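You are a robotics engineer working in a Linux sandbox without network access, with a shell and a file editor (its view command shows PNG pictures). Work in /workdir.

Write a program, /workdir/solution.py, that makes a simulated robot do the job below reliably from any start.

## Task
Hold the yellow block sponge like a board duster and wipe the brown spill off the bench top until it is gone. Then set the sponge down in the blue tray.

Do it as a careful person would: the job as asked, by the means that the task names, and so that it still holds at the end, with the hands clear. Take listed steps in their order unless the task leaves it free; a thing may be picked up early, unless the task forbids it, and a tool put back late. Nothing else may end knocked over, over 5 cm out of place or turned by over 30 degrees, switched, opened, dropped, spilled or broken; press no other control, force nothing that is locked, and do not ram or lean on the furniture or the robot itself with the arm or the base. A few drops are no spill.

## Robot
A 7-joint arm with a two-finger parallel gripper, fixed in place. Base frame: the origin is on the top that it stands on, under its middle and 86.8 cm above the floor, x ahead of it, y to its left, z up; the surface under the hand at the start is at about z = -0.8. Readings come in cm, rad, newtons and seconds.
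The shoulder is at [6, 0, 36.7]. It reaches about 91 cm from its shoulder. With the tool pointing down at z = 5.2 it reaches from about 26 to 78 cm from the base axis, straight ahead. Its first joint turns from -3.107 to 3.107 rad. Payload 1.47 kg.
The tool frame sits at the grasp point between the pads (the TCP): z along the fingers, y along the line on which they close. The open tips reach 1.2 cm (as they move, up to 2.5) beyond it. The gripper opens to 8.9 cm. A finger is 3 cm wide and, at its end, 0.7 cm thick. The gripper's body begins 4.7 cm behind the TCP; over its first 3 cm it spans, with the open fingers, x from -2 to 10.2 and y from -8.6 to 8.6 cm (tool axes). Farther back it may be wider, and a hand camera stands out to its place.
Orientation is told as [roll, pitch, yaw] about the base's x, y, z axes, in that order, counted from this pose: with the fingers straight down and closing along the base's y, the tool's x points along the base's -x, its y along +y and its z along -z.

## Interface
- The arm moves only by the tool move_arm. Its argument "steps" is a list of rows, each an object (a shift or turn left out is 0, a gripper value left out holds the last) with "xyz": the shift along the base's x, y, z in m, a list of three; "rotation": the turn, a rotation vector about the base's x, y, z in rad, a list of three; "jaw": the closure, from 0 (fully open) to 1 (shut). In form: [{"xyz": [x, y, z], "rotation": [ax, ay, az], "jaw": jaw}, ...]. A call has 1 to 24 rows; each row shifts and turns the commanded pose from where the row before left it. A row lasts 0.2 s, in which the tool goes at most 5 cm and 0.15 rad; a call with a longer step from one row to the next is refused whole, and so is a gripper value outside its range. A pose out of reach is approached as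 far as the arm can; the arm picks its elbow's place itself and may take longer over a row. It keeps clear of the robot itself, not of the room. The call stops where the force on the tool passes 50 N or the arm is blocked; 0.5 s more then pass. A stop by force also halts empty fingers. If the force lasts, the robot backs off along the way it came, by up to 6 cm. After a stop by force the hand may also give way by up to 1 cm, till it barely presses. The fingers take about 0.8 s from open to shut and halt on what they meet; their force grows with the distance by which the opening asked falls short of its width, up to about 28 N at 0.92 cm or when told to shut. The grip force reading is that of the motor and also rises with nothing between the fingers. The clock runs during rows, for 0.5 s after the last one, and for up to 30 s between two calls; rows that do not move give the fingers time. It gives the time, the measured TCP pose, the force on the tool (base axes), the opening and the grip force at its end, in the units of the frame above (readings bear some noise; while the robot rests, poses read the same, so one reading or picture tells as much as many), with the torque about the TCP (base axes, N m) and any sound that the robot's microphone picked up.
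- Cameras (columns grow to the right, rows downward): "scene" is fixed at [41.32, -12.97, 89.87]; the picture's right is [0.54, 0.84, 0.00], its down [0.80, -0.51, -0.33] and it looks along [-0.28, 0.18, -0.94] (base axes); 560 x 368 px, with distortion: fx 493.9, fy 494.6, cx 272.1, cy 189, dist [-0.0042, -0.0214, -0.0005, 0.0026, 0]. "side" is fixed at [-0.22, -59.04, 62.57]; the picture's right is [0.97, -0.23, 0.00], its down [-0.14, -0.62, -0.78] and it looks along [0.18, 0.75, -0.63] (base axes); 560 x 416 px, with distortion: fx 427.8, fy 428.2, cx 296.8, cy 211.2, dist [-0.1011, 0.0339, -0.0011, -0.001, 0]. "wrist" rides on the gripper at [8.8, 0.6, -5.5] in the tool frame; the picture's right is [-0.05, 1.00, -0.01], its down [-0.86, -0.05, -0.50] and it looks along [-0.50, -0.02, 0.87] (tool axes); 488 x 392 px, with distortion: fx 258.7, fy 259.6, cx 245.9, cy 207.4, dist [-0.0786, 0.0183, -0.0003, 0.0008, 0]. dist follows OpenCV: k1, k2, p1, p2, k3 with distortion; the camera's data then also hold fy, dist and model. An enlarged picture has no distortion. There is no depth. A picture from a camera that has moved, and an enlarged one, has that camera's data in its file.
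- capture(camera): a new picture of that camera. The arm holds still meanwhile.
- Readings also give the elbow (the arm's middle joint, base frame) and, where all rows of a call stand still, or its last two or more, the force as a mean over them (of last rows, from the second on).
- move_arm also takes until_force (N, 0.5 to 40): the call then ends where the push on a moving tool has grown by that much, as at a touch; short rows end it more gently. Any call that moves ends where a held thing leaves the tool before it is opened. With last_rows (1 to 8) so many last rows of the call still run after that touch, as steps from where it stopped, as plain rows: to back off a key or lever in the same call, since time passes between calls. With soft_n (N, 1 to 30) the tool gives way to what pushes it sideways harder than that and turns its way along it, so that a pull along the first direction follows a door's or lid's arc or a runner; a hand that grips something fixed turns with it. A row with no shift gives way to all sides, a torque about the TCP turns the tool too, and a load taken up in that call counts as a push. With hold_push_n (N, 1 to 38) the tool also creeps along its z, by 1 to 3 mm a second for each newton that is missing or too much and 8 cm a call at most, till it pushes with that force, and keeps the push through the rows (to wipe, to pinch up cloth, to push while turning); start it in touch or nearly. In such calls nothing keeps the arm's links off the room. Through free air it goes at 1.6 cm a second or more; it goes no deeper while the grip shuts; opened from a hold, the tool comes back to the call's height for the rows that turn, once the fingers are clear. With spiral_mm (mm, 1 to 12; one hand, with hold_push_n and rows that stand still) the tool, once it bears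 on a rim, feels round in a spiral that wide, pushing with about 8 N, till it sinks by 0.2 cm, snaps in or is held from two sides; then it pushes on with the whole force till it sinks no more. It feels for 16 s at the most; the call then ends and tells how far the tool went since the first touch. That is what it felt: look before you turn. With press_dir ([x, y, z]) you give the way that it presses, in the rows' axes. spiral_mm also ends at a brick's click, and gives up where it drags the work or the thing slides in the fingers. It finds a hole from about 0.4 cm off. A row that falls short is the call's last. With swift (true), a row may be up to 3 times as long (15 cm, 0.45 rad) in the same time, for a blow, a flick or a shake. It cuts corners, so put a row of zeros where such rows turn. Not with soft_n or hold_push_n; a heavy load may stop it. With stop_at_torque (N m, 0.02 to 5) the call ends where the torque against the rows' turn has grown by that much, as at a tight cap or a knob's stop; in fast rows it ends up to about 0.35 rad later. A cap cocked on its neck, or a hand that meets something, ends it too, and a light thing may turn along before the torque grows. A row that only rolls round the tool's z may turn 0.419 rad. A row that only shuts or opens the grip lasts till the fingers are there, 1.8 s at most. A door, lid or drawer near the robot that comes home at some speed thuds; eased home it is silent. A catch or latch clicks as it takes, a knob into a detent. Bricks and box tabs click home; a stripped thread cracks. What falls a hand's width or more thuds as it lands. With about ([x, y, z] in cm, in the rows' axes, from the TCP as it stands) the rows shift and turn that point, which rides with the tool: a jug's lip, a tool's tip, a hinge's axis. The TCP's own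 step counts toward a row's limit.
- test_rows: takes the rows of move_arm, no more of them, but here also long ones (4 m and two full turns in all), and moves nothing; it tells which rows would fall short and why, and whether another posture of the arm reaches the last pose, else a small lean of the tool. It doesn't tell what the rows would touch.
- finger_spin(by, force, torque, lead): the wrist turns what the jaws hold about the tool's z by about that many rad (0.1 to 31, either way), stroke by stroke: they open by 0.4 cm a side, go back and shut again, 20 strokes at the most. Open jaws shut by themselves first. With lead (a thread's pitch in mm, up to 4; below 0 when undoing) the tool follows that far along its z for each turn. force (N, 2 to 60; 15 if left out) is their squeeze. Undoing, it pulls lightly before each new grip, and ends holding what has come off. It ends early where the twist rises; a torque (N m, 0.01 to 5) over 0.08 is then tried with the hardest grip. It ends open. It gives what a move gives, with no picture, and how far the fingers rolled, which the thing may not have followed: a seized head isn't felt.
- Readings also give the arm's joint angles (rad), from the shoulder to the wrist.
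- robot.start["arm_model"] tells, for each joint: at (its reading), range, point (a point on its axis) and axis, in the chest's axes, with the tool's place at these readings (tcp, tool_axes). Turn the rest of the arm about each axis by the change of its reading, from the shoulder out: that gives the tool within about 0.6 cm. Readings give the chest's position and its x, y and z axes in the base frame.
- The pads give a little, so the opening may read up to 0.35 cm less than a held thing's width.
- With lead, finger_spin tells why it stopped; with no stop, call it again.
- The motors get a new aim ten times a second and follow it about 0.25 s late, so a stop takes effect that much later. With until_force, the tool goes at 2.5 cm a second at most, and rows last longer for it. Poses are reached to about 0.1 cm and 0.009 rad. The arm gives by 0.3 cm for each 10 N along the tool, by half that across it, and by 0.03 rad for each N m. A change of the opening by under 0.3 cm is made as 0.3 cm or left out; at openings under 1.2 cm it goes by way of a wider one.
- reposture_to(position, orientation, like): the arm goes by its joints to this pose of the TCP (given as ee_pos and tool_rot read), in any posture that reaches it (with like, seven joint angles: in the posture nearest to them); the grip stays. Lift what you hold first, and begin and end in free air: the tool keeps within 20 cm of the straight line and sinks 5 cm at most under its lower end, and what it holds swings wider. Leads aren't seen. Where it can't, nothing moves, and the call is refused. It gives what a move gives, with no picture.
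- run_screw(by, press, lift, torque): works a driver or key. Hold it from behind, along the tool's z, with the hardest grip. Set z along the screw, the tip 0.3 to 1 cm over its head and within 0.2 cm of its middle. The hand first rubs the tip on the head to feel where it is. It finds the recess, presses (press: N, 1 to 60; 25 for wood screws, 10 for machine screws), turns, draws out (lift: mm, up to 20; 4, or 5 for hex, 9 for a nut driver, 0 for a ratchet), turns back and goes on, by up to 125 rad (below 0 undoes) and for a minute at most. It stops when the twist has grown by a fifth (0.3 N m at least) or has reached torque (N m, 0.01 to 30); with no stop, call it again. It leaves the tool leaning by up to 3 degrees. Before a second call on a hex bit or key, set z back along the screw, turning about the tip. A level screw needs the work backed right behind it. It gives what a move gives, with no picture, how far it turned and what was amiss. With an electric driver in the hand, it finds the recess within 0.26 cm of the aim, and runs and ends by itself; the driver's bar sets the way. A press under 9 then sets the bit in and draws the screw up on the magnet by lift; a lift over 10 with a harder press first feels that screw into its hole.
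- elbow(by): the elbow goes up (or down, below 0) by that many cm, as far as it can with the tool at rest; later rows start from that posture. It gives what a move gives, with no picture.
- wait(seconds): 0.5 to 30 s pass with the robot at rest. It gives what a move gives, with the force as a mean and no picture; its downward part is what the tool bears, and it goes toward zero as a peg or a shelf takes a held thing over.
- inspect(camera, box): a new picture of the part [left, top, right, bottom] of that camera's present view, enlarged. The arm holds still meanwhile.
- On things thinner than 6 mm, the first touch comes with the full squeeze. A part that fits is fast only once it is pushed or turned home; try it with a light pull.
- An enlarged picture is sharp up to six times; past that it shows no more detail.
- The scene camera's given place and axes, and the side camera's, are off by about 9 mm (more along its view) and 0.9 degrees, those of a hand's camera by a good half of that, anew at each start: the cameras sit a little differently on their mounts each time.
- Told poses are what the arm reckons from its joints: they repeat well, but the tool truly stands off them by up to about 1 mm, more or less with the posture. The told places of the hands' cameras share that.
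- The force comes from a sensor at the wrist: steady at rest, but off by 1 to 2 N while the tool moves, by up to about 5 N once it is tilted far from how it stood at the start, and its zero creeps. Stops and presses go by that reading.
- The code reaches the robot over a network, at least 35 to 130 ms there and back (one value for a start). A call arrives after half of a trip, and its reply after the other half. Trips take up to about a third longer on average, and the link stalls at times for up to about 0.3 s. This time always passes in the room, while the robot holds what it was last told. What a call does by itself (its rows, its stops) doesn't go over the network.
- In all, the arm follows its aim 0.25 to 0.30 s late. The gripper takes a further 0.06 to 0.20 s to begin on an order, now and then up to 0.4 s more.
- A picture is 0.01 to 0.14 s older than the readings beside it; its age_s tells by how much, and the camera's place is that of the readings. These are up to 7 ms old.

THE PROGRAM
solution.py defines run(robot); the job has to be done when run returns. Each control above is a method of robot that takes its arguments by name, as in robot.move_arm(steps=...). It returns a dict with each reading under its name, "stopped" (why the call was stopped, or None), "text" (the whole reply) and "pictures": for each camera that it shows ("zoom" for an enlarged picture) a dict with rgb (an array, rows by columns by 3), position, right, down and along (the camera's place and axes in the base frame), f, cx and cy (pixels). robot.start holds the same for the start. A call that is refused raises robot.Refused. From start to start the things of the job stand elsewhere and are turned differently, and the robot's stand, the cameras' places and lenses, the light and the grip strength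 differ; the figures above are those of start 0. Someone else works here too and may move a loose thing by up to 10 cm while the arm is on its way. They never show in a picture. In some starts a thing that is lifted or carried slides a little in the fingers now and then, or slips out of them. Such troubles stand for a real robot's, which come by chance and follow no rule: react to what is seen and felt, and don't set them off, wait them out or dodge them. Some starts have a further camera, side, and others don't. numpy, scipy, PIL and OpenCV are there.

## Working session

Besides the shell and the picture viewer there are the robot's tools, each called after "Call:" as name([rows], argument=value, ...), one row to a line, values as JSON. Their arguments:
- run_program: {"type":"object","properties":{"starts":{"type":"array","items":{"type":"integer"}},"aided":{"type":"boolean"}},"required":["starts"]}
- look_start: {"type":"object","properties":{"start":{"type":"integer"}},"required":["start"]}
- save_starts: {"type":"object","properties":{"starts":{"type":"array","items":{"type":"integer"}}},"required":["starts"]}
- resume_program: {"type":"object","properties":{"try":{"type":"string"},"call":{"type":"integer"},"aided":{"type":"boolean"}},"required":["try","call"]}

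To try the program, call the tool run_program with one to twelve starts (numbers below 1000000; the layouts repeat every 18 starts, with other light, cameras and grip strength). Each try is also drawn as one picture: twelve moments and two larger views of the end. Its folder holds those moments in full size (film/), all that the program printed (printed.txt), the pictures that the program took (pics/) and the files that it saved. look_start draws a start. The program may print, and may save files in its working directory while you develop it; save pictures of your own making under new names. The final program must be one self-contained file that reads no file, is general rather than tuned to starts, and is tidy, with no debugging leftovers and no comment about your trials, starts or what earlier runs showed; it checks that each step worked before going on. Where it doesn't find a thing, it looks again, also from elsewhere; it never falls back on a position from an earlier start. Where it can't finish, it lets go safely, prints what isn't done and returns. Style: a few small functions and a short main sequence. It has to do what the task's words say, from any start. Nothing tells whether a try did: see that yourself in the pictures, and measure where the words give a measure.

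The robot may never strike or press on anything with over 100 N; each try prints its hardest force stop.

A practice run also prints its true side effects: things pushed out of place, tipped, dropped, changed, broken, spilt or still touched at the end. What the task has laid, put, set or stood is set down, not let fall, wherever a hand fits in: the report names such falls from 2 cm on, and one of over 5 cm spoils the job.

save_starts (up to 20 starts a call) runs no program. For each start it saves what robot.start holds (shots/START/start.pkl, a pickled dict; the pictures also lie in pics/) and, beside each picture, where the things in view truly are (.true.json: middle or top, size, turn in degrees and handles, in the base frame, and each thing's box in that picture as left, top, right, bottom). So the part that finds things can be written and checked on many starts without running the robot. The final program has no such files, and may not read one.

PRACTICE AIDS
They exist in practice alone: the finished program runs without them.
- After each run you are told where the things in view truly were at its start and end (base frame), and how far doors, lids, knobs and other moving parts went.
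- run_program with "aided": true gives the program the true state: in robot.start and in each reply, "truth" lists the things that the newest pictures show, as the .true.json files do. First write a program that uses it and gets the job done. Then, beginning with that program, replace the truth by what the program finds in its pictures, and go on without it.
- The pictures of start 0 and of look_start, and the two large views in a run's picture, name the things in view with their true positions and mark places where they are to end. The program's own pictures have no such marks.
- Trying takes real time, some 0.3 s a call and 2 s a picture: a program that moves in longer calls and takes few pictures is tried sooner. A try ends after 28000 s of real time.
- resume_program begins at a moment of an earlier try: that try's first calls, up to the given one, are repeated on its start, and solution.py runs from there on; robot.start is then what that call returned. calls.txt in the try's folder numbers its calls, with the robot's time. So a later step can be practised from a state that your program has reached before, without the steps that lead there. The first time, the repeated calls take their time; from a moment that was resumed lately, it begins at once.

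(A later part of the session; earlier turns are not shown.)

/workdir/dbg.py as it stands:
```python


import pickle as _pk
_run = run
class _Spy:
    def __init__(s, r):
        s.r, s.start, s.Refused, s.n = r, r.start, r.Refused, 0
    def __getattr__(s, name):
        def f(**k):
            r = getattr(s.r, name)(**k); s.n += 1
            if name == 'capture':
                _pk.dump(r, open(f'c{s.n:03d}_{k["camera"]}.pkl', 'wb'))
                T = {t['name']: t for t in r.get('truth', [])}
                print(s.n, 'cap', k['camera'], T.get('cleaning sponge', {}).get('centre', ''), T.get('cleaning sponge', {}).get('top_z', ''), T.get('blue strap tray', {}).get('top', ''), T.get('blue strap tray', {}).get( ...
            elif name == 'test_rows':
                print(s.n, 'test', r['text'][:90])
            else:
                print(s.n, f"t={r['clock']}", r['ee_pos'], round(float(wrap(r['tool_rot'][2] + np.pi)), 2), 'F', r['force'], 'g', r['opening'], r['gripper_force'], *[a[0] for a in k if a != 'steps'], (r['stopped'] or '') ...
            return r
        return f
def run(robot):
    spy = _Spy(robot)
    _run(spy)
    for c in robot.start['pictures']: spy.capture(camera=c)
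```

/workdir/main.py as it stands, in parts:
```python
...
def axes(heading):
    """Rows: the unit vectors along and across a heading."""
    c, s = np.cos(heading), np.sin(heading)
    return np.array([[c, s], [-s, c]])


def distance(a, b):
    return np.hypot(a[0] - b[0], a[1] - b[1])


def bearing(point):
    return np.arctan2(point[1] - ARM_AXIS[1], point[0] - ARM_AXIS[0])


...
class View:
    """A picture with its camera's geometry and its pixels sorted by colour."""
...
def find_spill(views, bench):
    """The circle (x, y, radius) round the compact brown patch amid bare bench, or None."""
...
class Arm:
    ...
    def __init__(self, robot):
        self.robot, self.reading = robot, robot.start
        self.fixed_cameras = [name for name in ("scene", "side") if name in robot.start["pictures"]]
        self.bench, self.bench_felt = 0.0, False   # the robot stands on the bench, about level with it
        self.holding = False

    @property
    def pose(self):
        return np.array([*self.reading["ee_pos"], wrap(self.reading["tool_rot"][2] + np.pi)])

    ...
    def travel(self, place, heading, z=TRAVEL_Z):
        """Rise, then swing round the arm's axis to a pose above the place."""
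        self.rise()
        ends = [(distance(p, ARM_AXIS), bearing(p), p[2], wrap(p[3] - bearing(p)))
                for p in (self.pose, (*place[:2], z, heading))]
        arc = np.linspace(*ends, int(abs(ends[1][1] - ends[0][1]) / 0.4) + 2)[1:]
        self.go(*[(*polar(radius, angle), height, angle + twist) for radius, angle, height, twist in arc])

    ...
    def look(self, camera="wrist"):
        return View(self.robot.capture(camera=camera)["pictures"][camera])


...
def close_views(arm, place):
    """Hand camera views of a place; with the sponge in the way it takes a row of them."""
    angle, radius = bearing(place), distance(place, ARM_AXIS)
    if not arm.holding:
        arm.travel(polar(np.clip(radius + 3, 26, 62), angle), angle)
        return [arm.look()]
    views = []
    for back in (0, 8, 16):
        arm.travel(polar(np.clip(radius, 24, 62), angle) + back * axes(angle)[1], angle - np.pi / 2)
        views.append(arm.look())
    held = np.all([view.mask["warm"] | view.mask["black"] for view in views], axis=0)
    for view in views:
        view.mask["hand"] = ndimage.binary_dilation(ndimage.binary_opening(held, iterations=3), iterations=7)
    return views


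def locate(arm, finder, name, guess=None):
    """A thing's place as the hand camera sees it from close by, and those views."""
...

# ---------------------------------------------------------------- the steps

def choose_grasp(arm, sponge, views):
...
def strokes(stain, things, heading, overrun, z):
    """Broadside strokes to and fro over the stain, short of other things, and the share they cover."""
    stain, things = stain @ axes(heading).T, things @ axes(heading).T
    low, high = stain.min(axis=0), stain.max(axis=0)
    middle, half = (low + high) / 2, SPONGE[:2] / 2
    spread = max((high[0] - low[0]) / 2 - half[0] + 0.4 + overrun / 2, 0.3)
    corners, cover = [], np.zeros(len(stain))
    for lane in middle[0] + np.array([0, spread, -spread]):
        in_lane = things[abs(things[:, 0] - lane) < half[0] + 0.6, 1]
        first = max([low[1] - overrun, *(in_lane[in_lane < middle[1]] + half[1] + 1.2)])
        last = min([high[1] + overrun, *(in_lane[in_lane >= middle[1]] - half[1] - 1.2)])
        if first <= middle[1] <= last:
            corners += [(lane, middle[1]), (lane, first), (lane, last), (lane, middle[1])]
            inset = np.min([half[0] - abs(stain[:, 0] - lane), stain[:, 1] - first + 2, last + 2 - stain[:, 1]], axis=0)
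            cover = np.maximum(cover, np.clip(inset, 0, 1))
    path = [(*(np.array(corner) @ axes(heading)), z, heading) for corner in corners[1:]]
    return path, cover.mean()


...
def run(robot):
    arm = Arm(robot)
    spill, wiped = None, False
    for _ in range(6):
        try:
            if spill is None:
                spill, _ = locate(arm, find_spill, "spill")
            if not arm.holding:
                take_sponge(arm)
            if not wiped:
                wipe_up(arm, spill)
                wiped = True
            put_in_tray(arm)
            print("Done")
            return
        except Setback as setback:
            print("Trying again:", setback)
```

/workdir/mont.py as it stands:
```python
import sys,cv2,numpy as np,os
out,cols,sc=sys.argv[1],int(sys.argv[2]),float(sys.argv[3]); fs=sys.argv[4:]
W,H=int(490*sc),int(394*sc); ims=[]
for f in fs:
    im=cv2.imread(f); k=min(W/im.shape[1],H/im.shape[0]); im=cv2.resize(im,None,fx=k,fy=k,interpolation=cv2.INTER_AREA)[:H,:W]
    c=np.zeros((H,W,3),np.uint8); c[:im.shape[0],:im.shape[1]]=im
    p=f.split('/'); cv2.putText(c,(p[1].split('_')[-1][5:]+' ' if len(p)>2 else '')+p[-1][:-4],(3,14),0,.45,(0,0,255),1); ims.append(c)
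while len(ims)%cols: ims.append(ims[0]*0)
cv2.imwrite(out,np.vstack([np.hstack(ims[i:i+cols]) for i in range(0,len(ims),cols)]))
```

```bash
cd /workdir; cat > show.sh <<'E'
#!/bin/bash
# show.sh dir from to
sed -e 's/np.float64//g' -e 's/stopped in row \([0-9]*\): the force on the tool changed.*/TOUCH/' -e 's/, / /g' runs/$1/printed.txt | grep -v ' test ' | awk -v a=${2:-0} -v b=${3:-9999} '{ if ($1 ~ /^[0-9]+$/) n=$1; if (n>=a && n<=b) print }' | cut -c1-190
E
chmod +x show.sh; ./show.sh 006_start13 1 80; grep -c 'would fall' runs/006*/printed.txt;  ./show.sh 006_start0 24 42
```

```text
1 cap scene [5.0 28.2 1.1] 2.6 [51.0 39.5 0.0] -160.0
  spill []
2 cap side [5.0 28.2 1.1] 2.6 [51.0 39.5 0.0] -160.0
  spill [((1.0) [26.9 31.3 4.5]) ((0.84) [-9.1 32.3 2.7])]
3 t=1.2 [57.81 27.55 27.94] 3.14 F [-0.2 0.2 -0.1] g 8.87 0.0  
4 t=5.8 [28.59 33.81 27.94] 0.98 F [-0.3 0.5 0.3] g 8.87 0.0  
5 cap wrist [5.0 28.2 1.1] 2.6 [51.0 39.5 0.0] -160.0
  spill [((0.98) [26.1 31.0 4.3]) ((0.38) [-18.5 -68.2 7.2])]
6 t=7.0 [28.51 33.81 28.02] 0.98 F [0.0 0.1 0.1] g 8.87 0.1  
7 cap scene [5.0 28.2 1.1] 2.6 [51.0 39.5 0.0] -160.0
  fit yellow [((0.97) [3.9 30.42 0.58]) ((0.51) [-20.2 38.55 1.36])]
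8 t=9.3 [3.68 33.41 28.07] 1.64 F [-0.1 0.1 1.1] g 8.87 0.0  
9 cap wrist [5.0 28.2 1.1] 2.6 [51.0 39.5 0.0] -160.0
  fit yellow [((0.95) [5.23 27.62 0.58])]
  grasp [((2.04) [5.23 27.62 0.3 0.58]) ((2.12) [5.23 27.62 0.3 0.78]) ((2.67) [5.9 28.06 0.3 0.58])]
23 t=12.2 [6.98 28.69 27.87] 0.78 F [-0.1 0.1 0.1] g 8.87 0.1  
24 t=14.1 [6.85 28.74 10.1] 0.78 F [-0.2 -0.2 0.3] g 8.87 0.0  
25 cap wrist [5.0 28.2 1.1] 2.6 [51.0 39.5 0.0] -160.0
  fit yellow [((0.94) [4.85 27.72 0.58])]
  grasp [((1.94) [4.85 27.72 0.3 0.58]) ((2.07) [4.85 27.72 0.3 0.78]) ((2.67) [5.51 28.16 0.3 0.58])]
40 t=16.2 [6.6 28.82 5.92] 0.78 F [-0.1 0.1 0.3] g 8.87 0.1  
41 t=18.0 [6.58 28.79 3.25] 0.78 F [-0.3 0.1 0.1] g 8.87 0.0 u  
42 t=21.0 [6.58 28.85 0.85] 0.78 F [-0.5 -0.4 1.4] g 8.87 0.1 u TOUCH
43 t=21.9 [6.58 28.81 2.81] 0.78 F [-0.3 0.3 0.1] g 8.87 0.1  
44 t=23.7 [6.54 28.91 2.99] 0.78 F [-0.4 -0.2 5.7] g 3.92 8.7  
45 cap wrist [5.3 28.0 1.1] 2.6 [51.0 39.5 0.0] -160.0
46 t=25.2 [6.7 31.62 2.92] 0.78 F [0.0 -3.3 5.1] g 3.89 8.4  
47 t=27.5 [6.7 31.63 2.9] 0.78 F [-0.1 -0.1 0.2] g 7.08 0.1  
48 t=29.7 [6.71 31.81 28.02] 0.78 F [-0.1 0.0 0.2] g 7.08 0.1  
49 t=31.3 [6.62 31.79 27.98] 0.78 F [-0.1 0.0 -0.1] g 8.87 0.1  
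50 cap scene [5.4 30.6 1.1] 2.6 [51.0 39.5 0.0] -160.0
  fit yellow [((0.5) [5.45 34.69 2.39]) ((0.27) [-20.5 39.27 0.02])]
51 cap side [5.4 30.6 1.1] 2.6 [51.0 39.5 0.0] -160.0
  fit yellow [((0.96) [5.38 29.68 0.7])]
52 t=33.6 [5.33 32.71 27.91] 1.59 F [0.0 -0.1 -0.2] g 8.87 0.0  
53 cap wrist [5.4 30.6 1.1] 2.6 [51.0 39.5 0.0] -160.0
  fit yellow [((0.97) [5.72 29.84 3.8])]
  grasp [((1.3) [5.72 29.84 -0.05 6.94]) ((1.64) [5.72 29.84 -0.05 7.14]) ((1.83) [6.35 30.33 -0.05 6.94])]
55 t=36.1 [5.65 29.78 28.09] 0.66 F [-0.1 0.0 0.0] g 8.87 0.1  
56 t=38.1 [5.78 29.87 9.64] 0.66 F [0.0 0.0 0.1] g 8.87 0.0  
57 cap wrist [5.4 30.6 1.1] 2.6 [51.0 39.5 0.0] -160.0
  fit yellow [((0.97) [5.04 29.92 0.67])]
  grasp [((1.31) [5.04 29.92 -0.05 0.67]) ((1.55) [5.04 29.92 -0.05 0.87]) ((1.94) [5.67 30.41 -0.05 0.67])]
61 t=39.6 [5.63 30.45 5.67] 0.67 F [-0.4 -0.3 0.2] g 8.87 0.0  
62 t=41.4 [5.62 30.44 2.83] 0.67 F [-0.4 0.0 0.0] g 8.87 0.0 u  
63 t=42.2 [5.62 30.43 2.85] 0.67 F [-0.1 0.0 0.0] g 8.87 0.1  
64 t=44.2 [5.57 30.46 3.04] 0.67 F [-0.3 0.0 4.6] g 3.92 8.5  
65 cap wrist [5.5 30.5 1.1] 2.6 [51.0 39.5 0.0] -160.0
66 t=46.8 [5.66 30.41 27.86] 0.66 F [-0.6 -0.3 -0.1] g 3.89 6.7  
67 t=49.7 [26.11 30.97 27.9] -0.57 F [-0.4 0.0 0.3] g 3.89 6.8  
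68 cap wrist [26.1 31.0 25.6] 27.3 [51.0 39.5 0.0] -160.0
69 t=51.0 [19.38 35.38 28.0] -0.58 F [-0.2 -0.2 0.3] g 3.89 7.1  
70 cap wrist [19.4 35.4 25.7] 27.4 [51.0 39.5 0.0] -160.0
71 t=52.2 [12.69 39.66 28.0] -0.57 F [-0.4 0.3 -0.1] g 3.89 6.8  
72 cap wrist [12.7 39.7 25.7] 27.4 [51.0 39.5 0.0] -160.0
  stain 50.25 things 115.5625
  wipe [[-43.2 1.0 76.29 0.19 -0.8 2.0] [-43.03 1.0 76.5 0.31 -0.6 2.0] [-42.98 1.0 73.54 0.2 -1.0 2.0]]
74 t=54.8 [27.43 25.54 28.02] 0.21 F [-0.3 0.0 -0.2] g 3.89 6.4  
75 t=56.6 [27.48 25.58 7.84] 0.22 F [-0.3 0.0 0.1] g 3.89 6.8  
76 t=59.8 [27.44 25.6 3.44] 0.22 F [-0.2 0.0 0.9] g 3.89 7.4 u TOUCH
77 t=63.0 [24.53 38.33 3.0] 0.22 F [0.1 -2.4 3.5] g 3.92 7.2 h  
78 t=65.0 [25.99 32.16 2.92] 0.21 F [-0.6 2.5 4.7] g 3.92 7.9 h  
79 t=66.0 [27.29 32.14 2.88] 0.22 F [-3.7 0.2 4.8] g 3.92 7.8 h  
80 t=67.9 [29.15 25.96 2.93] 0.21 F [-1.2 3.0 4.5] g 3.92 7.7 h  
runs/006_start0/printed.txt:7
runs/006_start13/printed.txt:27
24 t=29.4 [18.79 25.75 27.96] -1.05 F [-0.1 0.0 -0.1] g 3.99 6.8  
25 cap wrist [18.8 25.5 25.7] 27.3 [14.6 -18.0 -0.4] 51.0
  stain 53.3125 things 184.25
  wipe [[-43.37 1.0 80.92 0.34 0.0 2.0] [-43.32 1.0 82.27 0.37 -0.2 2.0] [-43.24 1.0 81.49 0.36 -0.4 2.0]]
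29 t=33.0 [23.57 3.24 27.95] 0.17 F [0.2 0.1 0.0] g 3.99 6.6  
30 t=35.6 [23.71 3.26 7.51] 0.17 F [-0.7 0.1 -0.1] g 3.99 6.5  
31 t=39.0 [23.66 3.28 2.94] 0.17 F [0.1 -0.3 1.2] g 4.03 7.0 u TOUCH
32 t=42.4 [21.25 17.1 2.47] 0.16 F [0.0 -2.8 4.2] g 4.03 8.2 h  
33 t=44.6 [22.42 10.45 2.4] 0.17 F [-0.7 2.8 4.6] g 4.03 7.5 h  
34 t=45.6 [23.69 10.29 2.38] 0.17 F [-3.8 0.6 4.9] g 4.03 7.6 h  
35 t=47.6 [25.23 3.65 2.42] 0.17 F [-0.9 3.5 4.6] g 4.03 8.2 h  
36 t=51.0 [22.73 16.89 2.35] 0.17 F [0.4 -3.0 5.2] g 4.03 7.7 h  
37 t=53.0 [23.79 10.84 2.4] 0.17 F [-1.0 3.3 4.6] g 4.03 8.0 h  
38 t=54.2 [21.24 9.75 2.37] 0.16 F [2.9 1.6 4.7] g 4.03 7.8 h  
39 t=56.2 [21.98 3.18 2.37] 0.17 F [-0.5 3.4 5.0] g 4.03 8.5 h  
40 t=59.6 [19.95 16.48 2.32] 0.17 F [0.0 -3.4 5.1] g 4.03 7.3 h  
41 t=61.6 [20.93 10.3 2.39] 0.17 F [-0.8 3.5 4.7] g 4.03 7.3 h  
42 cap wrist [21.0 10.5 0.7] 2.3 [14.6 -18.0 -0.4] 51.0
```

View /workdir/runs/006_start0/film.png

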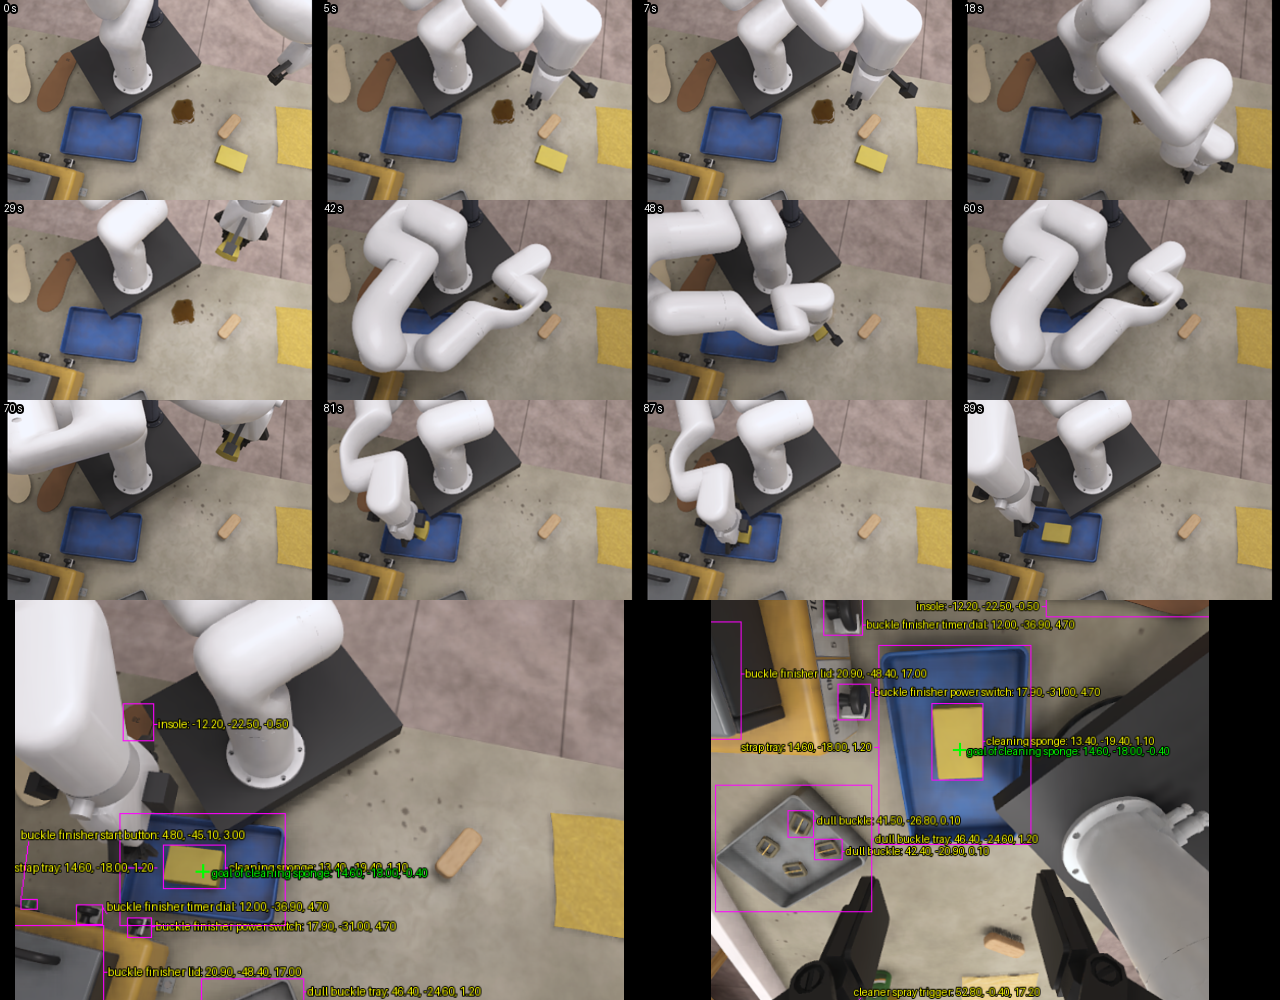

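```bash
cd /workdir; python3 - <<'E'
s=open('dbg.py').read()
s=s.replace("_run = run\n","""_run = run
import builtins as _b
def print(*a):
    with open('log.txt', 'a') as f: _b.print(*a, file=f)
    if isinstance(a[0], str) and not a[0].startswith(' '): _b.print(*a)
""")
s=s.replace("r.get('sound', ''))","'e', round(r['elbow'][2]), [l for l in r['text'].splitlines() if 'sound' in l or 'heard' in l] or '')")
open('dbg.py','w').write(s)
E
sed -i 's/printed.txt/log.txt/; s/the force on the tool changed.\*/the force on the tool changed by as much as was aske*/' show.sh; cat main.py dbg.py > solution.py
```

```text
(no output)
```

Call:
run_program(starts=[1,2,3,4,5,6,7,8], aided=true)

```text
start 1: the program ran to its end; ended at 125 s after 90 calls; force stops 0; side effects: none; picture: runs/007_start1/film.png
truly, at the start (base frame, cm): cleaning sponge middle [19.9, 24.0, 0.9]; blue strap tray top [60.1, 17.6, -0.2], turned 118.0 degrees; strap tray middle [60.1, 17.6, 1.4], turned 118.0 degrees; suede brush middle [23.1, 3.6, 1.1], turned 66.0 degrees; insole middle [84.0, 15.4, -0.3], turned 133.0 degrees
truly, at the end (base frame, cm): cleaning sponge middle [59.5, 17.0, 1.3]; blue strap tray top [60.1, 17.6, -0.2], turned 118.0 degrees; strap tray middle [60.1, 17.6, 1.4], turned 118.0 degrees; buckle finisher power switch middle [68.2, 41.6, 4.9], turned to -0.0 degrees (shut 0.0, open 90.0); insole middle [84.0, 15.4, -0.3], turned 133.0 degrees; buckle finisher timer dial middle [76.5, 42.5, 4.9], turned to -0.0 degrees (shut 0.0, open 180.0); dull buckle middle [46.8, 48.0, 0.2], turned 138.0 degrees; dull buckle middle [41.5, 45.2, 0.2], turned 100.0 degrees; cleaner spray trigger middle [25.4, 43.7, 17.4], turned to -0.0 degrees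 (shut 0.0, open 20.0); buckle finisher lid middle [76.9, 57.0, 17.2], turned to -0.0 degrees (shut 0.0, open 100.0)
truly, parts that move: cleaner spray trigger turns from 0 (shut) to 20 (open) degrees: -0 at the start, -0 to -0 on the way, -0 at the end; buckle finisher power switch turns from 0 (shut) to 90 (open) degrees: -0 at the start, -0 to -0 on the way, -0 at the end; proofer spray trigger turns from 0 (shut) to 20 (open) degrees: -0 at the start, -0 to -0 on the way, -0 at the end; blow station valve button slides from 0 (shut) to 5 (open) mm: -0 at the start, -0 to -0 on the way, -0 at the end; buckle finisher timer dial turns from 0 (shut) to 180 (open) degrees: -0 at the start, -0 to -0 on the way, -0 at the end; buckle finisher lid turns from 0 (shut) to 100 (open) degrees: -0 at the start, -0 to -0 on the way, -0 at the end; buckle finisher start button slides from 0 (shut) to 5 (open) mm: -0 at the start, -0 to -0 on the way, -0 at the end
Done

start 2: the program ran to its end; ended at 87 s after 66 calls; force stops 0; side effects: none; picture: runs/007_start2/film.png
truly, at the start (base frame, cm): cleaning sponge middle [0.4, 31.7, 0.9]; blue strap tray top [28.8, 58.4, -0.2], turned 32.0 degrees; cleaner spray trigger middle [-8.2, 55.2, 17.4], turned to -0.0 degrees (shut 0.0, open 20.0); cleaner spray middle [-11.2, 55.9, 10.6], turned 168.0 degrees; proofer spray middle [-30.7, 43.5, 10.6], turned 91.0 degrees; dull buckle middle [-5.1, 67.5, 0.2], turned 142.0 degrees; suede brush middle [12.4, 18.5, 1.1], turned 146.0 degrees; dull buckle tray middle [-8.3, 71.9, 1.4], turned 159.0 degrees; dull buckle middle [-3.0, 73.1, 0.2], turned 179.0 degrees; dull buckle middle [-13.5, 70.7, 0.2], turned 137.0 degrees; strap tray middle [28.8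, 58.4, 1.4], turned 32.0 degrees; dull buckle middle [-11.4, 76.3, 0.2], turned 171.0 degrees; blow station valve button middle [-32.7, 22.8, 5.4], slid to -0.0 (shut 0.0, open 0.5)
truly, at the end (base frame, cm): cleaning sponge middle [28.8, 57.4, 1.3]; blue strap tray top [28.8, 58.4, -0.2], turned 32.0 degrees; strap tray middle [28.8, 58.4, 1.4], turned 32.0 degrees; buckle finisher power switch middle [23.4, 77.7, 4.9], turned to -0.0 degrees (shut 0.0, open 90.0); buckle finisher timer dial middle [29.0, 84.0, 4.9], turned to -0.0 degrees (shut 0.0, open 180.0); insole middle [52.7, 69.7, -0.3], turned 164.0 degrees; cleaner spray trigger middle [-8.2, 55.2, 17.4], turned to -0.0 degrees (shut 0.0, open 20.0); buckle finisher lid middle [19.3, 94.9, 17.2], turned to -0.0 degrees (shut 0.0, open 100.0); buckle finisher start button middle [35.5, 92.7, 3.2], slid to -0.0 (shut 0.0, open 0.5)
truly, parts that move: cleaner spray trigger turns from 0 (shut) to 20 (open) degrees: -0 at the start, -0 to -0 on the way, -0 at the end; blow station valve button slides from 0 (shut) to 5 (open) mm: -0 at the start, -0 to -0 on the way, -0 at the end; proofer spray trigger turns from 0 (shut) to 20 (open) degrees: -0 at the start, -0 to -0 on the way, -0 at the end; buckle finisher power switch turns from 0 (shut) to 90 (open) degrees: -0 at the start, -0 to -0 on the way, -0 at the end; buckle finisher timer dial turns from 0 (shut) to 180 (open) degrees: -0 at the start, -0 to -0 on the way, -0 at the end; buckle finisher lid turns from 0 (shut) to 100 (open) degrees: -0 at the start, -0 to -0 on the way, -0 at the end; buckle finisher start button slides from 0 (shut) to 5 (open) mm: -0 at the start, -0 to -0 on the way, -0 at the end
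Done

start 3: the program ran to its end; ended at 83 s after 67 calls; force stops 0; side effects: none; picture: runs/007_start3/film.png
truly, at the start (base frame, cm): cleaning sponge middle [6.8, 30.8, 1.3]; blue strap tray top [39.8, 57.0, 0.2], turned 169.0 degrees; cleaner spray trigger middle [-3.5, 44.8, 17.8], turned to -0.0 degrees (shut 0.0, open 20.0); cleaner spray middle [-6.5, 43.9, 11.0], turned -165.0 degrees; proofer spray trigger middle [-25.7, 34.1, 17.8], turned to -0.0 degrees (shut 0.0, open 20.0); proofer spray middle [-27.3, 36.8, 11.0], turned 120.0 degrees; dull buckle middle [3.5, 66.3, 0.6], turned 80.0 degrees; dull buckle middle [9.4, 67.0, 0.6], turned 117.0 degrees; dull buckle tray middle [5.9, 71.1, 1.8], turned 97.0 degrees; dull buckle middle [2.4, 75.2, 0.6], turned 74.0 degrees; dull buckle middle [8.4, 75.9, 0.6], turned 108.0 degrees; blow station valve button middle [-26.2, 21.7, 5.8], slid to -0.0 (shut 0.0, open 0.5)
truly, at the end (base frame, cm): cleaning sponge middle [39.9, 56.3, 1.7]; blue strap tray top [39.8, 57.0, 0.2], turned 169.0 degrees; strap tray middle [39.8, 57.0, 1.8], turned 169.0 degrees; buckle finisher power switch middle [29.7, 76.9, 5.3], turned to -0.0 degrees (shut 0.0, open 90.0); buckle finisher timer dial middle [35.2, 83.2, 5.3], turned to -0.0 degrees (shut 0.0, open 180.0); insole middle [60.6, 70.7, 0.1], turned 122.0 degrees; buckle finisher lid middle [25.4, 94.0, 17.6], turned to -0.0 degrees (shut 0.0, open 100.0); dull buckle middle [9.4, 67.0, 0.6], turned 117.0 degrees; buckle finisher start button middle [41.6, 91.9, 3.6], slid to -0.0 (shut 0.0, open 0.5)
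truly, parts that move: cleaner spray trigger turns from 0 (shut) to 20 (open) degrees: -0 at the start, -0 to -0 on the way, -0 at the end; proofer spray trigger turns from 0 (shut) to 20 (open) degrees: -0 at the start, -0 to -0 on the way, -0 at the end; blow station valve button slides from 0 (shut) to 5 (open) mm: -0 at the start, -0 to -0 on the way, -0 at the end; buckle finisher power switch turns from 0 (shut) to 90 (open) degrees: -0 at the start, -0 to -0 on the way, -0 at the end; buckle finisher timer dial turns from 0 (shut) to 180 (open) degrees: -0 at the start, -0 to -0 on the way, -0 at the end; buckle finisher lid turns from 0 (shut) to 100 (open) degrees: -0 at the start, -0 to -0 on the way, -0 at the end; buckle finisher start button slides from 0 (shut) to 5 (open) mm: -0 at the start, -0 to -0 on the way, -0 at the end
Done

start 4: the program ran to its end; ended at 90 s after 66 calls; force stops 0; side effects: none; picture: runs/007_start4/film.png
truly, at the start (base frame, cm): cleaning sponge middle [3.1, 34.6, 1.1]; blue strap tray top [41.0, 58.0, 0.0], turned -95.0 degrees; suede brush middle [16.5, 26.2, 1.3], turned 119.0 degrees; strap tray middle [41.0, 58.0, 1.6], turned -95.0 degrees
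truly, at the end (base frame, cm): cleaning sponge middle [40.5, 56.9, 1.5]; blue strap tray top [41.0, 58.1, 0.0], turned -95.0 degrees; strap tray middle [41.0, 58.1, 1.6], turned -95.0 degrees; insole middle [54.9, 76.2, -0.1], turned 159.0 degrees; buckle finisher power switch middle [23.8, 81.6, 5.1], turned to -0.0 degrees (shut 0.0, open 90.0); buckle finisher timer dial middle [29.0, 88.2, 5.1], turned to -0.0 degrees (shut 0.0, open 180.0)
truly, parts that move: buckle finisher power switch turns from 0 (shut) to 90 (open) degrees: -0 at the start, -0 to -0 on the way, -0 at the end; cleaner spray trigger turns from 0 (shut) to 20 (open) degrees: -0 at the start, -0 to -0 on the way, -0 at the end; proofer spray trigger turns from 0 (shut) to 20 (open) degrees: -0 at the start, -0 to -0 on the way, -0 at the end; blow station valve button slides from 0 (shut) to 5 (open) mm: -0 at the start, -0 to -0 on the way, -0 at the end; buckle finisher timer dial turns from 0 (shut) to 180 (open) degrees: -0 at the start, -0 to -0 on the way, -0 at the end; buckle finisher lid turns from 0 (shut) to 100 (open) degrees: -0 at the start, -0 to -0 on the way, -0 at the end; buckle finisher start button slides from 0 (shut) to 5 (open) mm: -0 at the start, -0 to -0 on the way, -0 at the end
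Done

start 5: the program ran to its end; ended at 88 s after 70 calls; force stops 0; side effects: none; picture: runs/007_start5/film.png
truly, at the start (base frame, cm): cleaning sponge middle [7.5, 28.6, 0.8]; blue strap tray top [43.4, 54.4, -0.3], turned -97.0 degrees; suede brush middle [24.0, 10.9, 1.0], turned 106.0 degrees; strap tray middle [43.4, 54.4, 1.3], turned -97.0 degrees; cleaner spray trigger middle [2.0, 45.6, 17.4], turned to -0.0 degrees (shut 0.0, open 20.0); cleaner spray middle [0.2, 48.1, 10.6], turned 126.0 degrees; dull buckle middle [16.1, 61.3, 0.2], turned 100.0 degrees; buckle finisher power switch middle [38.2, 69.9, 4.8], turned to -0.0 degrees (shut 0.0, open 90.0)
truly, at the end (base frame, cm): cleaning sponge middle [43.3, 55.2, 1.2]; blue strap tray top [43.4, 54.4, -0.3], turned -97.0 degrees; strap tray middle [43.4, 54.4, 1.3], turned -97.0 degrees; buckle finisher power switch middle [38.2, 69.9, 4.8], turned to -0.0 degrees (shut 0.0, open 90.0); buckle finisher lid middle [37.0, 87.6, 17.1], turned to -0.0 degrees (shut 0.0, open 100.0); insole middle [67.9, 57.8, -0.4], turned 157.0 degrees; dull buckle middle [16.1, 61.3, 0.2], turned 100.0 degrees; dull buckle middle [17.7, 70.1, 0.2], turned 91.0 degrees; dull buckle tray middle [14.0, 66.3, 1.3], turned 79.0 degrees; cleaner spray trigger middle [2.0, 45.6, 17.4], turned to -0.0 degrees (shut 0.0, open 20.0); dull buckle middle [10.2, 62.4, 0.2], turned 62.0 degrees
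truly, parts that move: cleaner spray trigger turns from 0 (shut) to 20 (open) degrees: -0 at the start, -0 to -0 on the way, -0 at the end; buckle finisher power switch turns from 0 (shut) to 90 (open) degrees: -0 at the start, -0 to -0 on the way, -0 at the end; proofer spray trigger turns from 0 (shut) to 20 (open) degrees: -0 at the start, -0 to -0 on the way, -0 at the end; blow station valve button slides from 0 (shut) to 5 (open) mm: -0 at the start, -0 to -0 on the way, -0 at the end; buckle finisher lid turns from 0 (shut) to 100 (open) degrees: -0 at the start, -0 to -0 on the way, -0 at the end; buckle finisher timer dial turns from 0 (shut) to 180 (open) degrees: -0 at the start, -0 to -0 on the way, -0 at the end; buckle finisher start button slides from 0 (shut) to 5 (open) mm: -0 at the start, -0 to -0 on the way, -0 at the end
Done

start 6: the program ran to its end; ended at 90 s after 66 calls; force stops 0; side effects: none; picture: runs/007_start6/film.png
truly, at the start (base frame, cm): cleaning sponge middle [0.8, 31.2, 0.5]; blue strap tray top [34.4, 51.7, -0.6], turned -57.0 degrees; proofer spray trigger middle [-21.9, 33.4, 17.0], turned to -0.0 degrees (shut 0.0, open 20.0); cleaner spray trigger middle [-19.1, 49.6, 17.0], turned to -0.0 degrees (shut 0.0, open 20.0); suede brush middle [10.4, 23.0, 0.7], turned 106.0 degrees; proofer spray middle [-24.0, 35.6, 10.3], turned 133.0 degrees; cleaner spray middle [-20.4, 52.4, 10.3], turned 115.0 degrees; blow station valve button middle [-32.8, 24.8, 5.0], slid to -0.0 (shut 0.0, open 0.5); polishing cloth middle [-7.6, 5.1, -0.9], its own corners [[6.7, 6.6, -0.9], [-8.5, 19.1, -0.8], [-21.2, 3.8, -0.9], [-5.9, -8.7, -0.9]], 100% lying open; dull buckle middle [4.7, 70.7, -0.1], turned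 141.0 degrees; dull buckle middle [-3.7, 74.0, -0.1], turned 136.0 degrees; dull buckle tray middle [1.6, 75.1, 1.0], turned 158.0 degrees; strap tray middle [34.4, 51.7, 1.0], turned -57.0 degrees
truly, at the end (base frame, cm): cleaning sponge middle [34.7, 51.0, 0.9]; blue strap tray top [34.4, 51.7, -0.6], turned -57.0 degrees; strap tray middle [34.4, 51.7, 1.0], turned -57.0 degrees; buckle finisher power switch middle [27.4, 75.2, 4.5], turned to -0.0 degrees (shut 0.0, open 90.0); buckle finisher timer dial middle [33.4, 81.1, 4.5], turned to -0.0 degrees (shut 0.0, open 180.0); insole middle [56.9, 64.7, -0.7], turned 154.0 degrees; buckle finisher lid middle [24.6, 92.7, 16.8], turned to -0.0 degrees (shut 0.0, open 100.0)
truly, parts that move: proofer spray trigger turns from 0 (shut) to 20 (open) degrees: -0 at the start, -0 to -0 on the way, -0 at the end; cleaner spray trigger turns from 0 (shut) to 20 (open) degrees: -0 at the start, -0 to -0 on the way, -0 at the end; blow station valve button slides from 0 (shut) to 5 (open) mm: -0 at the start, -0 to -0 on the way, -0 at the end; buckle finisher power switch turns from 0 (shut) to 90 (open) degrees: -0 at the start, -0 to -0 on the way, -0 at the end; buckle finisher timer dial turns from 0 (shut) to 180 (open) degrees: -0 at the start, -0 to -0 on the way, -0 at the end; buckle finisher lid turns from 0 (shut) to 100 (open) degrees: -0 at the start, -0 to -0 on the way, -0 at the end; buckle finisher start button slides from 0 (shut) to 5 (open) mm: -0 at the start, -0 to -0 on the way, -0 at the end
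Done

start 7: the program ran to its end; ended at 91 s after 67 calls; force stops 0; side effects: none; picture: runs/007_start7/film.png
truly, at the start (base frame, cm): cleaning sponge middle [22.0, 23.7, 0.7]; blue strap tray top [57.1, 23.4, -0.4], turned -16.0 degrees; cleaner spray trigger middle [24.4, 42.6, 17.2], turned to -0.0 degrees (shut 0.0, open 20.0); cleaner spray middle [22.4, 44.8, 10.4], turned 133.0 degrees; proofer spray trigger middle [0.2, 43.9, 17.2], turned to -0.0 degrees (shut 0.0, open 20.0); proofer spray middle [2.3, 46.1, 10.4], turned 46.0 degrees; suede brush middle [27.3, 6.9, 0.9], turned 114.0 degrees; dull buckle middle [41.1, 48.6, 0.0], turned 70.0 degrees; blow station valve button middle [-7.9, 40.4, 5.2], slid to -0.0 (shut 0.0, open 0.5); dull buckle middle [47.0, 48.2, 0.0], turned 107.0 degrees; dull buckle tray middle [44.3, 52.9, 1.2], turned 87.0 degrees; dull buckle middle [41.6, 57.6, 0.0], turned 64.0 degrees; polishing cloth middle [-1.2, 9.0, -0.8], its own corners [[10.8, 1.0, -0.8], [7.1, 20.4, -0.7], [-12.5, 16.7, -0.8], [-8.8, -2.7, -0.7]], 100% lying open; strap tray middle [57.1, 23.4, 1.2], turned -16.0 degrees; dull buckle middle [47.5, 57.2, 0.0], turned 98.0 degrees
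truly, at the end (base frame, cm): cleaning sponge middle [57.4, 23.5, 1.1]; blue strap tray top [57.1, 23.4, -0.4], turned -16.0 degrees; strap tray middle [57.1, 23.4, 1.2], turned -16.0 degrees; buckle finisher power switch middle [70.6, 40.4, 4.7], turned to -0.0 degrees (shut 0.0, open 90.0); dull buckle middle [47.0, 48.2, 0.0], turned 107.0 degrees; cleaner spray trigger middle [24.4, 42.6, 17.2], turned to -0.0 degrees (shut 0.0, open 20.0); buckle finisher lid middle [79.7, 55.6, 17.0], turned to -0.0 degrees (shut 0.0, open 100.0); dull buckle middle [41.1, 48.6, 0.0], turned 70.0 degrees; insole middle [87.2, 13.4, -0.5], turned 118.0 degrees; dull buckle tray middle [44.3, 52.9, 1.2], turned 87.0 degrees; suede brush middle [27.3, 6.9, 0.9], turned 114.0 degrees; dull buckle middle [47.5, 57.2, 0.0], turned 98.0 degrees
truly, parts that move: cleaner spray trigger turns from 0 (shut) to 20 (open) degrees: -0 at the start, -0 to -0 on the way, -0 at the end; proofer spray trigger turns from 0 (shut) to 20 (open) degrees: -0 at the start, -0 to -0 on the way, -0 at the end; blow station valve button slides from 0 (shut) to 5 (open) mm: -0 at the start, -0 to -0 on the way, -0 at the end; buckle finisher power switch turns from 0 (shut) to 90 (open) degrees: -0 at the start, -0 to -0 on the way, -0 at the end; buckle finisher lid turns from 0 (shut) to 100 (open) degrees: -0 at the start, -0 to -0 on the way, -0 at the end; buckle finisher timer dial turns from 0 (shut) to 180 (open) degrees: -0 at the start, -0 to -0 on the way, -0 at the end
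Done

start 8: the program ran to its end; ended at 86 s after 67 calls; force stops 0; side effects: none; picture: runs/007_start8/film.png
truly, at the start (base frame, cm): cleaning sponge middle [0.2, 32.3, 1.0]; blue strap tray top [38.0, 55.3, -0.1], turned -128.0 degrees; suede brush middle [19.3, 19.4, 1.2], turned 139.0 degrees; strap tray middle [38.0, 55.3, 1.5], turned -128.0 degrees
truly, at the end (base frame, cm): cleaning sponge middle [37.7, 54.7, 1.4]; blue strap tray top [38.0, 55.3, -0.1], turned -128.0 degrees; strap tray middle [38.0, 55.3, 1.5], turned -128.0 degrees; insole middle [52.0, 73.6, -0.2], turned 166.0 degrees; buckle finisher power switch middle [21.4, 79.1, 5.0], turned to -0.0 degrees (shut 0.0, open 90.0); buckle finisher timer dial middle [26.6, 85.7, 5.0], turned to -0.0 degrees (shut 0.0, open 180.0)
truly, parts that move: cleaner spray trigger turns from 0 (shut) to 20 (open) degrees: -0 at the start, -0 to -0 on the way, -0 at the end; buckle finisher power switch turns from 0 (shut) to 90 (open) degrees: -0 at the start, -0 to -0 on the way, -0 at the end; proofer spray trigger turns from 0 (shut) to 20 (open) degrees: -0 at the start, -0 to -0 on the way, -0 at the end; blow station valve button slides from 0 (shut) to 5 (open) mm: -0 at the start, -0 to -0 on the way, -0 at the end; buckle finisher timer dial turns from 0 (shut) to 180 (open) degrees: -0 at the start, -0 to -0 on the way, -0 at the end; buckle finisher lid turns from 0 (shut) to 100 (open) degrees: -0 at the start, -0 to -0 on the way, -0 at the end; buckle finisher start button slides from 0 (shut) to 5 (open) mm: -0 at the start, -0 to -0 on the way, -0 at the end
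Done
```

```bash
cd /workdir; cat > summ.py <<'E'
import sys,glob,re
for d in sorted(sum([glob.glob(f'runs/{a}*') for a in sys.argv[1:]],[])):
    t=open(d+'/log.txt').read()
    g=[float(x) for x in re.findall(r' g [34]\.\d+ ([\d.]+)',t)] or [0]
    print(d[5:],'stain',[round(float(x),1) for x in re.findall(r'stain ([\d.]+)',t)],'tray',[round(float(x),2) for x in re.findall(r'tray match ([\d.]+)',t)],'grip',min(g),max(g),'elbow',min(map(int,re.findall(r' e (\d+)',t))),'cover',re.findall(r'wipe \[\[[-\d.]+, ([\d.]+, [\d.]+)',t),[l for l in t.splitlines() if l[0].isalpha()])
E
python3 summ.py 007; ./show.sh 007_start1 19 50 | cut -c1-130; python3 mont.py pics/a.png 5 0.6 $(ls runs/007_start1/pics/*wrist.png | sed -n '2p;6,14p')
```

```text
007_start1 stain [56.2, 0.2, 0.0] tray [0.77] grip 6.0 8.1 elbow 51 cover ['1.0, 81.98', '1.0, 24.68'] ['Done']
007_start2 stain [53.9, 0.0] tray [0.92] grip 5.7 8.6 elbow 48 cover ['1.0, 77.25'] ['Done']
007_start3 stain [44.5, 0.0] tray [0.92] grip 6.3 8.5 elbow 46 cover ['1.0, 74.13'] ['Done']
007_start4 stain [52.0, 0.0] tray [0.84] grip 6.4 8.3 elbow 44 cover ['1.0, 76.7'] ['Done']
007_start5 stain [48.1, 0.0] tray [0.94] grip 5.9 8.4 elbow 42 cover ['1.0, 77.9'] ['Done']
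007_start6 stain [49.4, 0.0] tray [0.86] grip 6.2 8.4 elbow 50 cover ['1.0, 79.94'] ['Done']
007_start7 stain [52.2, 0.0] tray [0.98] grip 5.8 8.7 elbow 51 cover ['1.0, 77.33'] ['Done']
007_start8 stain [52.8, 0.0] tray [0.94] grip 6.2 8.5 elbow 46 cover ['1.0, 81.33'] ['Done']
19 t=24.3 [20.15 23.36 2.74] -0.08 F [-0.5 -0.1 5.0] g 4.03 7.9  e 61 
20 cap wrist [19.8 23.4 0.9] 2.4 [60.1 17.6 -0.2] 118.0
21 t=27.7 [20.06 23.28 27.94] -0.08 F [0.1 -0.3 -0.2] g 3.99 6.1  e 59 
22 t=30.4 [40.05 12.43 27.97] -1.22 F [-0.1 0.2 -0.3] g 3.99 6.5  e 63 
23 cap wrist [39.9 12.7 25.6] 27.3 [60.1 17.6 -0.2] 118.0
24 t=31.7 [37.13 19.95 28.03] -1.22 F [-0.1 0.0 0.0] g 3.99 6.4  e 64 
25 cap wrist [37.0 20.3 25.7] 27.4 [60.1 17.6 -0.2] 118.0
26 t=33.0 [34.49 27.45 27.98] -1.22 F [0.1 -0.2 -0.3] g 3.99 6.4  e 66 
27 cap wrist [34.4 27.8 25.6] 27.3 [60.1 17.6 -0.2] 118.0
  stain 56.25 things 135.125
  wipe [[-43.5 1.0 81.98 0.21 -0.6 2.0] [-43.44 1.0 82.35 0.22 -0.8 2.0] [-43.32 1.0 79.79 0.27 -0.4 2.0]]
29 t=35.9 [36.21 5.67 27.94] -0.22 F [-0.3 0.0 0.1] g 3.99 6.3  e 56 
30 t=37.7 [36.3 5.72 7.58] -0.23 F [0.4 -0.1 0.3] g 3.99 6.5  e 57 
31 t=40.9 [36.32 5.72 3.09] -0.23 F [-0.1 -0.2 1.5] g 3.99 7.1 u TOUCH e 54 
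32 t=44.5 [39.27 19.52 2.71] -0.23 F [-0.8 -2.8 4.0] g 4.03 7.1 h  e 51 
33 t=46.7 [37.83 13.04 2.66] -0.21 F [0.7 3.1 4.9] g 4.03 7.7 h  e 53 
34 t=47.7 [38.86 12.32 2.59] -0.22 F [-2.3 2.1 5.0] g 4.03 7.6 h  e 53 
35 t=49.7 [37.78 5.47 2.67] -0.23 F [0.6 2.9 5.0] g 4.03 7.0 h  e 55 
36 t=53.3 [40.53 18.89 2.6] -0.23 F [0.0 -3.1 5.0] g 4.03 7.4 h  e 52 
37 t=55.3 [39.16 12.84 2.55] -0.22 F [0.7 3.7 5.5] g 4.03 8.1 h  e 54 
38 t=56.5 [36.69 12.71 2.58] -0.22 F [3.5 -0.1 4.9] g 4.03 7.9 h  e 55 
39 t=58.5 [34.66 6.24 2.59] -0.22 F [0.8 3.2 5.3] g 4.03 8.0 h  e 57 
40 t=62.1 [37.99 19.55 2.62] -0.22 F [-1.0 -2.9 4.5] g 4.03 7.3 h  e 53 
41 t=64.1 [36.54 13.31 2.62] -0.23 F [1.0 3.1 4.6] g 4.03 7.4 h  e 56 
42 cap wrist [36.2 13.5 0.8] 2.4 [60.1 17.6 -0.2] 118.0
43 t=66.4 [36.38 12.97 27.76] -0.22 F [-0.3 -0.2 -0.4] g 3.99 7.0  e 59 
44 t=68.8 [40.11 12.4 28.03] -1.23 F [-0.3 0.1 0.0] g 3.99 6.1  e 63 
45 cap wrist [40.0 12.7 25.7] 27.4 [60.1 17.6 -0.2] 118.0
46 t=70.1 [37.19 19.94 27.98] -1.22 F [-0.3 -0.1 -0.2] g 3.99 6.5  e 64 
47 cap wrist [37.1 20.2 25.6] 27.3 [60.1 17.6 -0.2] 118.0
48 t=71.5 [34.41 27.4 28.09] -1.22 F [-0.5 0.0 -0.2] g 3.99 6.4  e 66 
49 cap wrist [34.3 27.7 25.7] 27.4 [60.1 17.6 -0.2] 118.0
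  stain 0.25 things 134.0625
  wipe [[-40.3 1.0 24.68 0.38 -0.6 2.0] [-40.18 1.0 24.8 0.41 -0.8 2.0] [-40.17 1.0 24.55 0.53 0.0 2.0]]
```

View /workdir/pics/a.png

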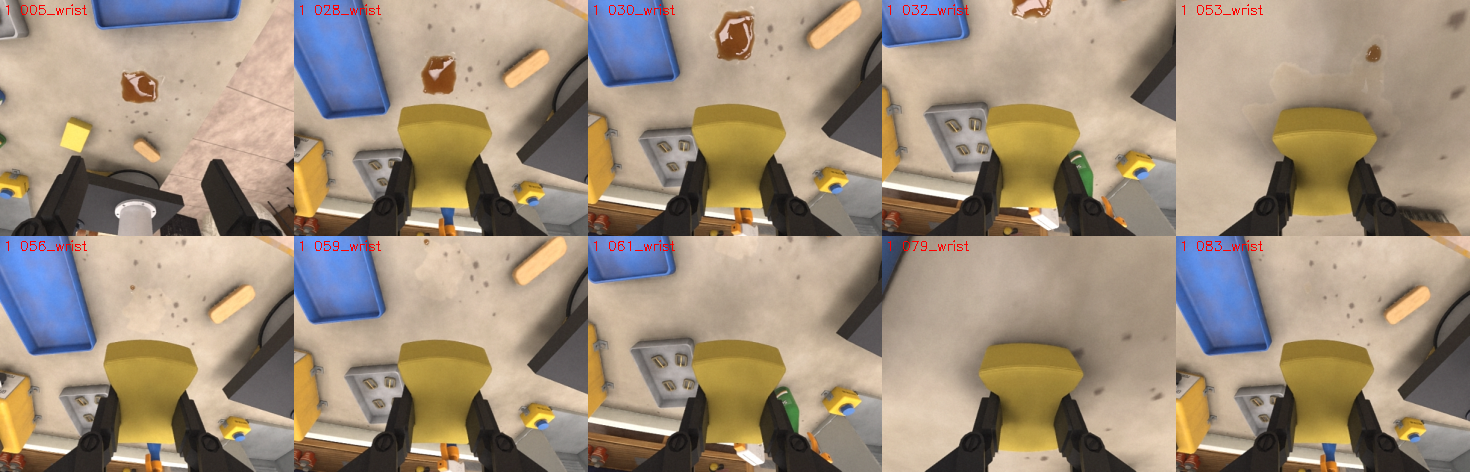

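```bash
cd /workdir; python3 - <<'E'
s=open('main.py').read()
s=s.replace('''        self.holding = False

    @property''','''        self.camera_error = np.zeros(2)            # along and across the heading
        self.holding = False

    @property''')
s=s.replace('''        return View(self.robot.capture(camera=camera)["pictures"][camera])
''','''        view = View(self.robot.capture(camera=camera)["pictures"][camera])
        if camera == "wrist":
            view.position[:2] -= self.camera_error @ axes(self.pose[3])
        return view
''')
s=s.replace("for back in (0, 8, 16):","for back in (-3, 2.5, 8):")
s=s.replace('''# ---------------------------------------------------------------- the steps
''','''def measure_spill(arm):
    """The spill's circle. Seeing it from two sides also tells how far the hand camera is off."""
    spill, _ = locate(arm, find_spill, "spill")
    headings = bearing(spill) + np.array([1.2, -1.2])
    circles = []
    for heading in headings:
        arm.travel(arm.pose, heading)
        circles.append(find_spill([arm.look()], arm.bench))
    if any(circle is None or distance(circle, spill) > 3 for circle in circles):
        return spill
    arm.camera_error = (circles[0] - circles[1])[:2] @ np.linalg.inv(axes(headings[0]) - axes(headings[1]))
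    centre = circles[0][:2] - arm.camera_error @ axes(headings[0])
    print("  camera", arm.camera_error.round(2), centre.round(1))  # DEBUG
    return np.array([*centre, max(circle[2] for circle in (spill, *circles))])


# ---------------------------------------------------------------- the steps
''')
s=s.replace('''spill, _ = locate(arm, find_spill, "spill")
            if not''','''spill = measure_spill(arm)
            if not''')
s=s.replace("+ 0.4 + overrun / 2, 0.3)","+ 0.8 + 0.6 * overrun, 0.3)")
open('main.py','w').write(s)
E
cat main.py dbg.py > solution.py
```

```text
(no output)
```

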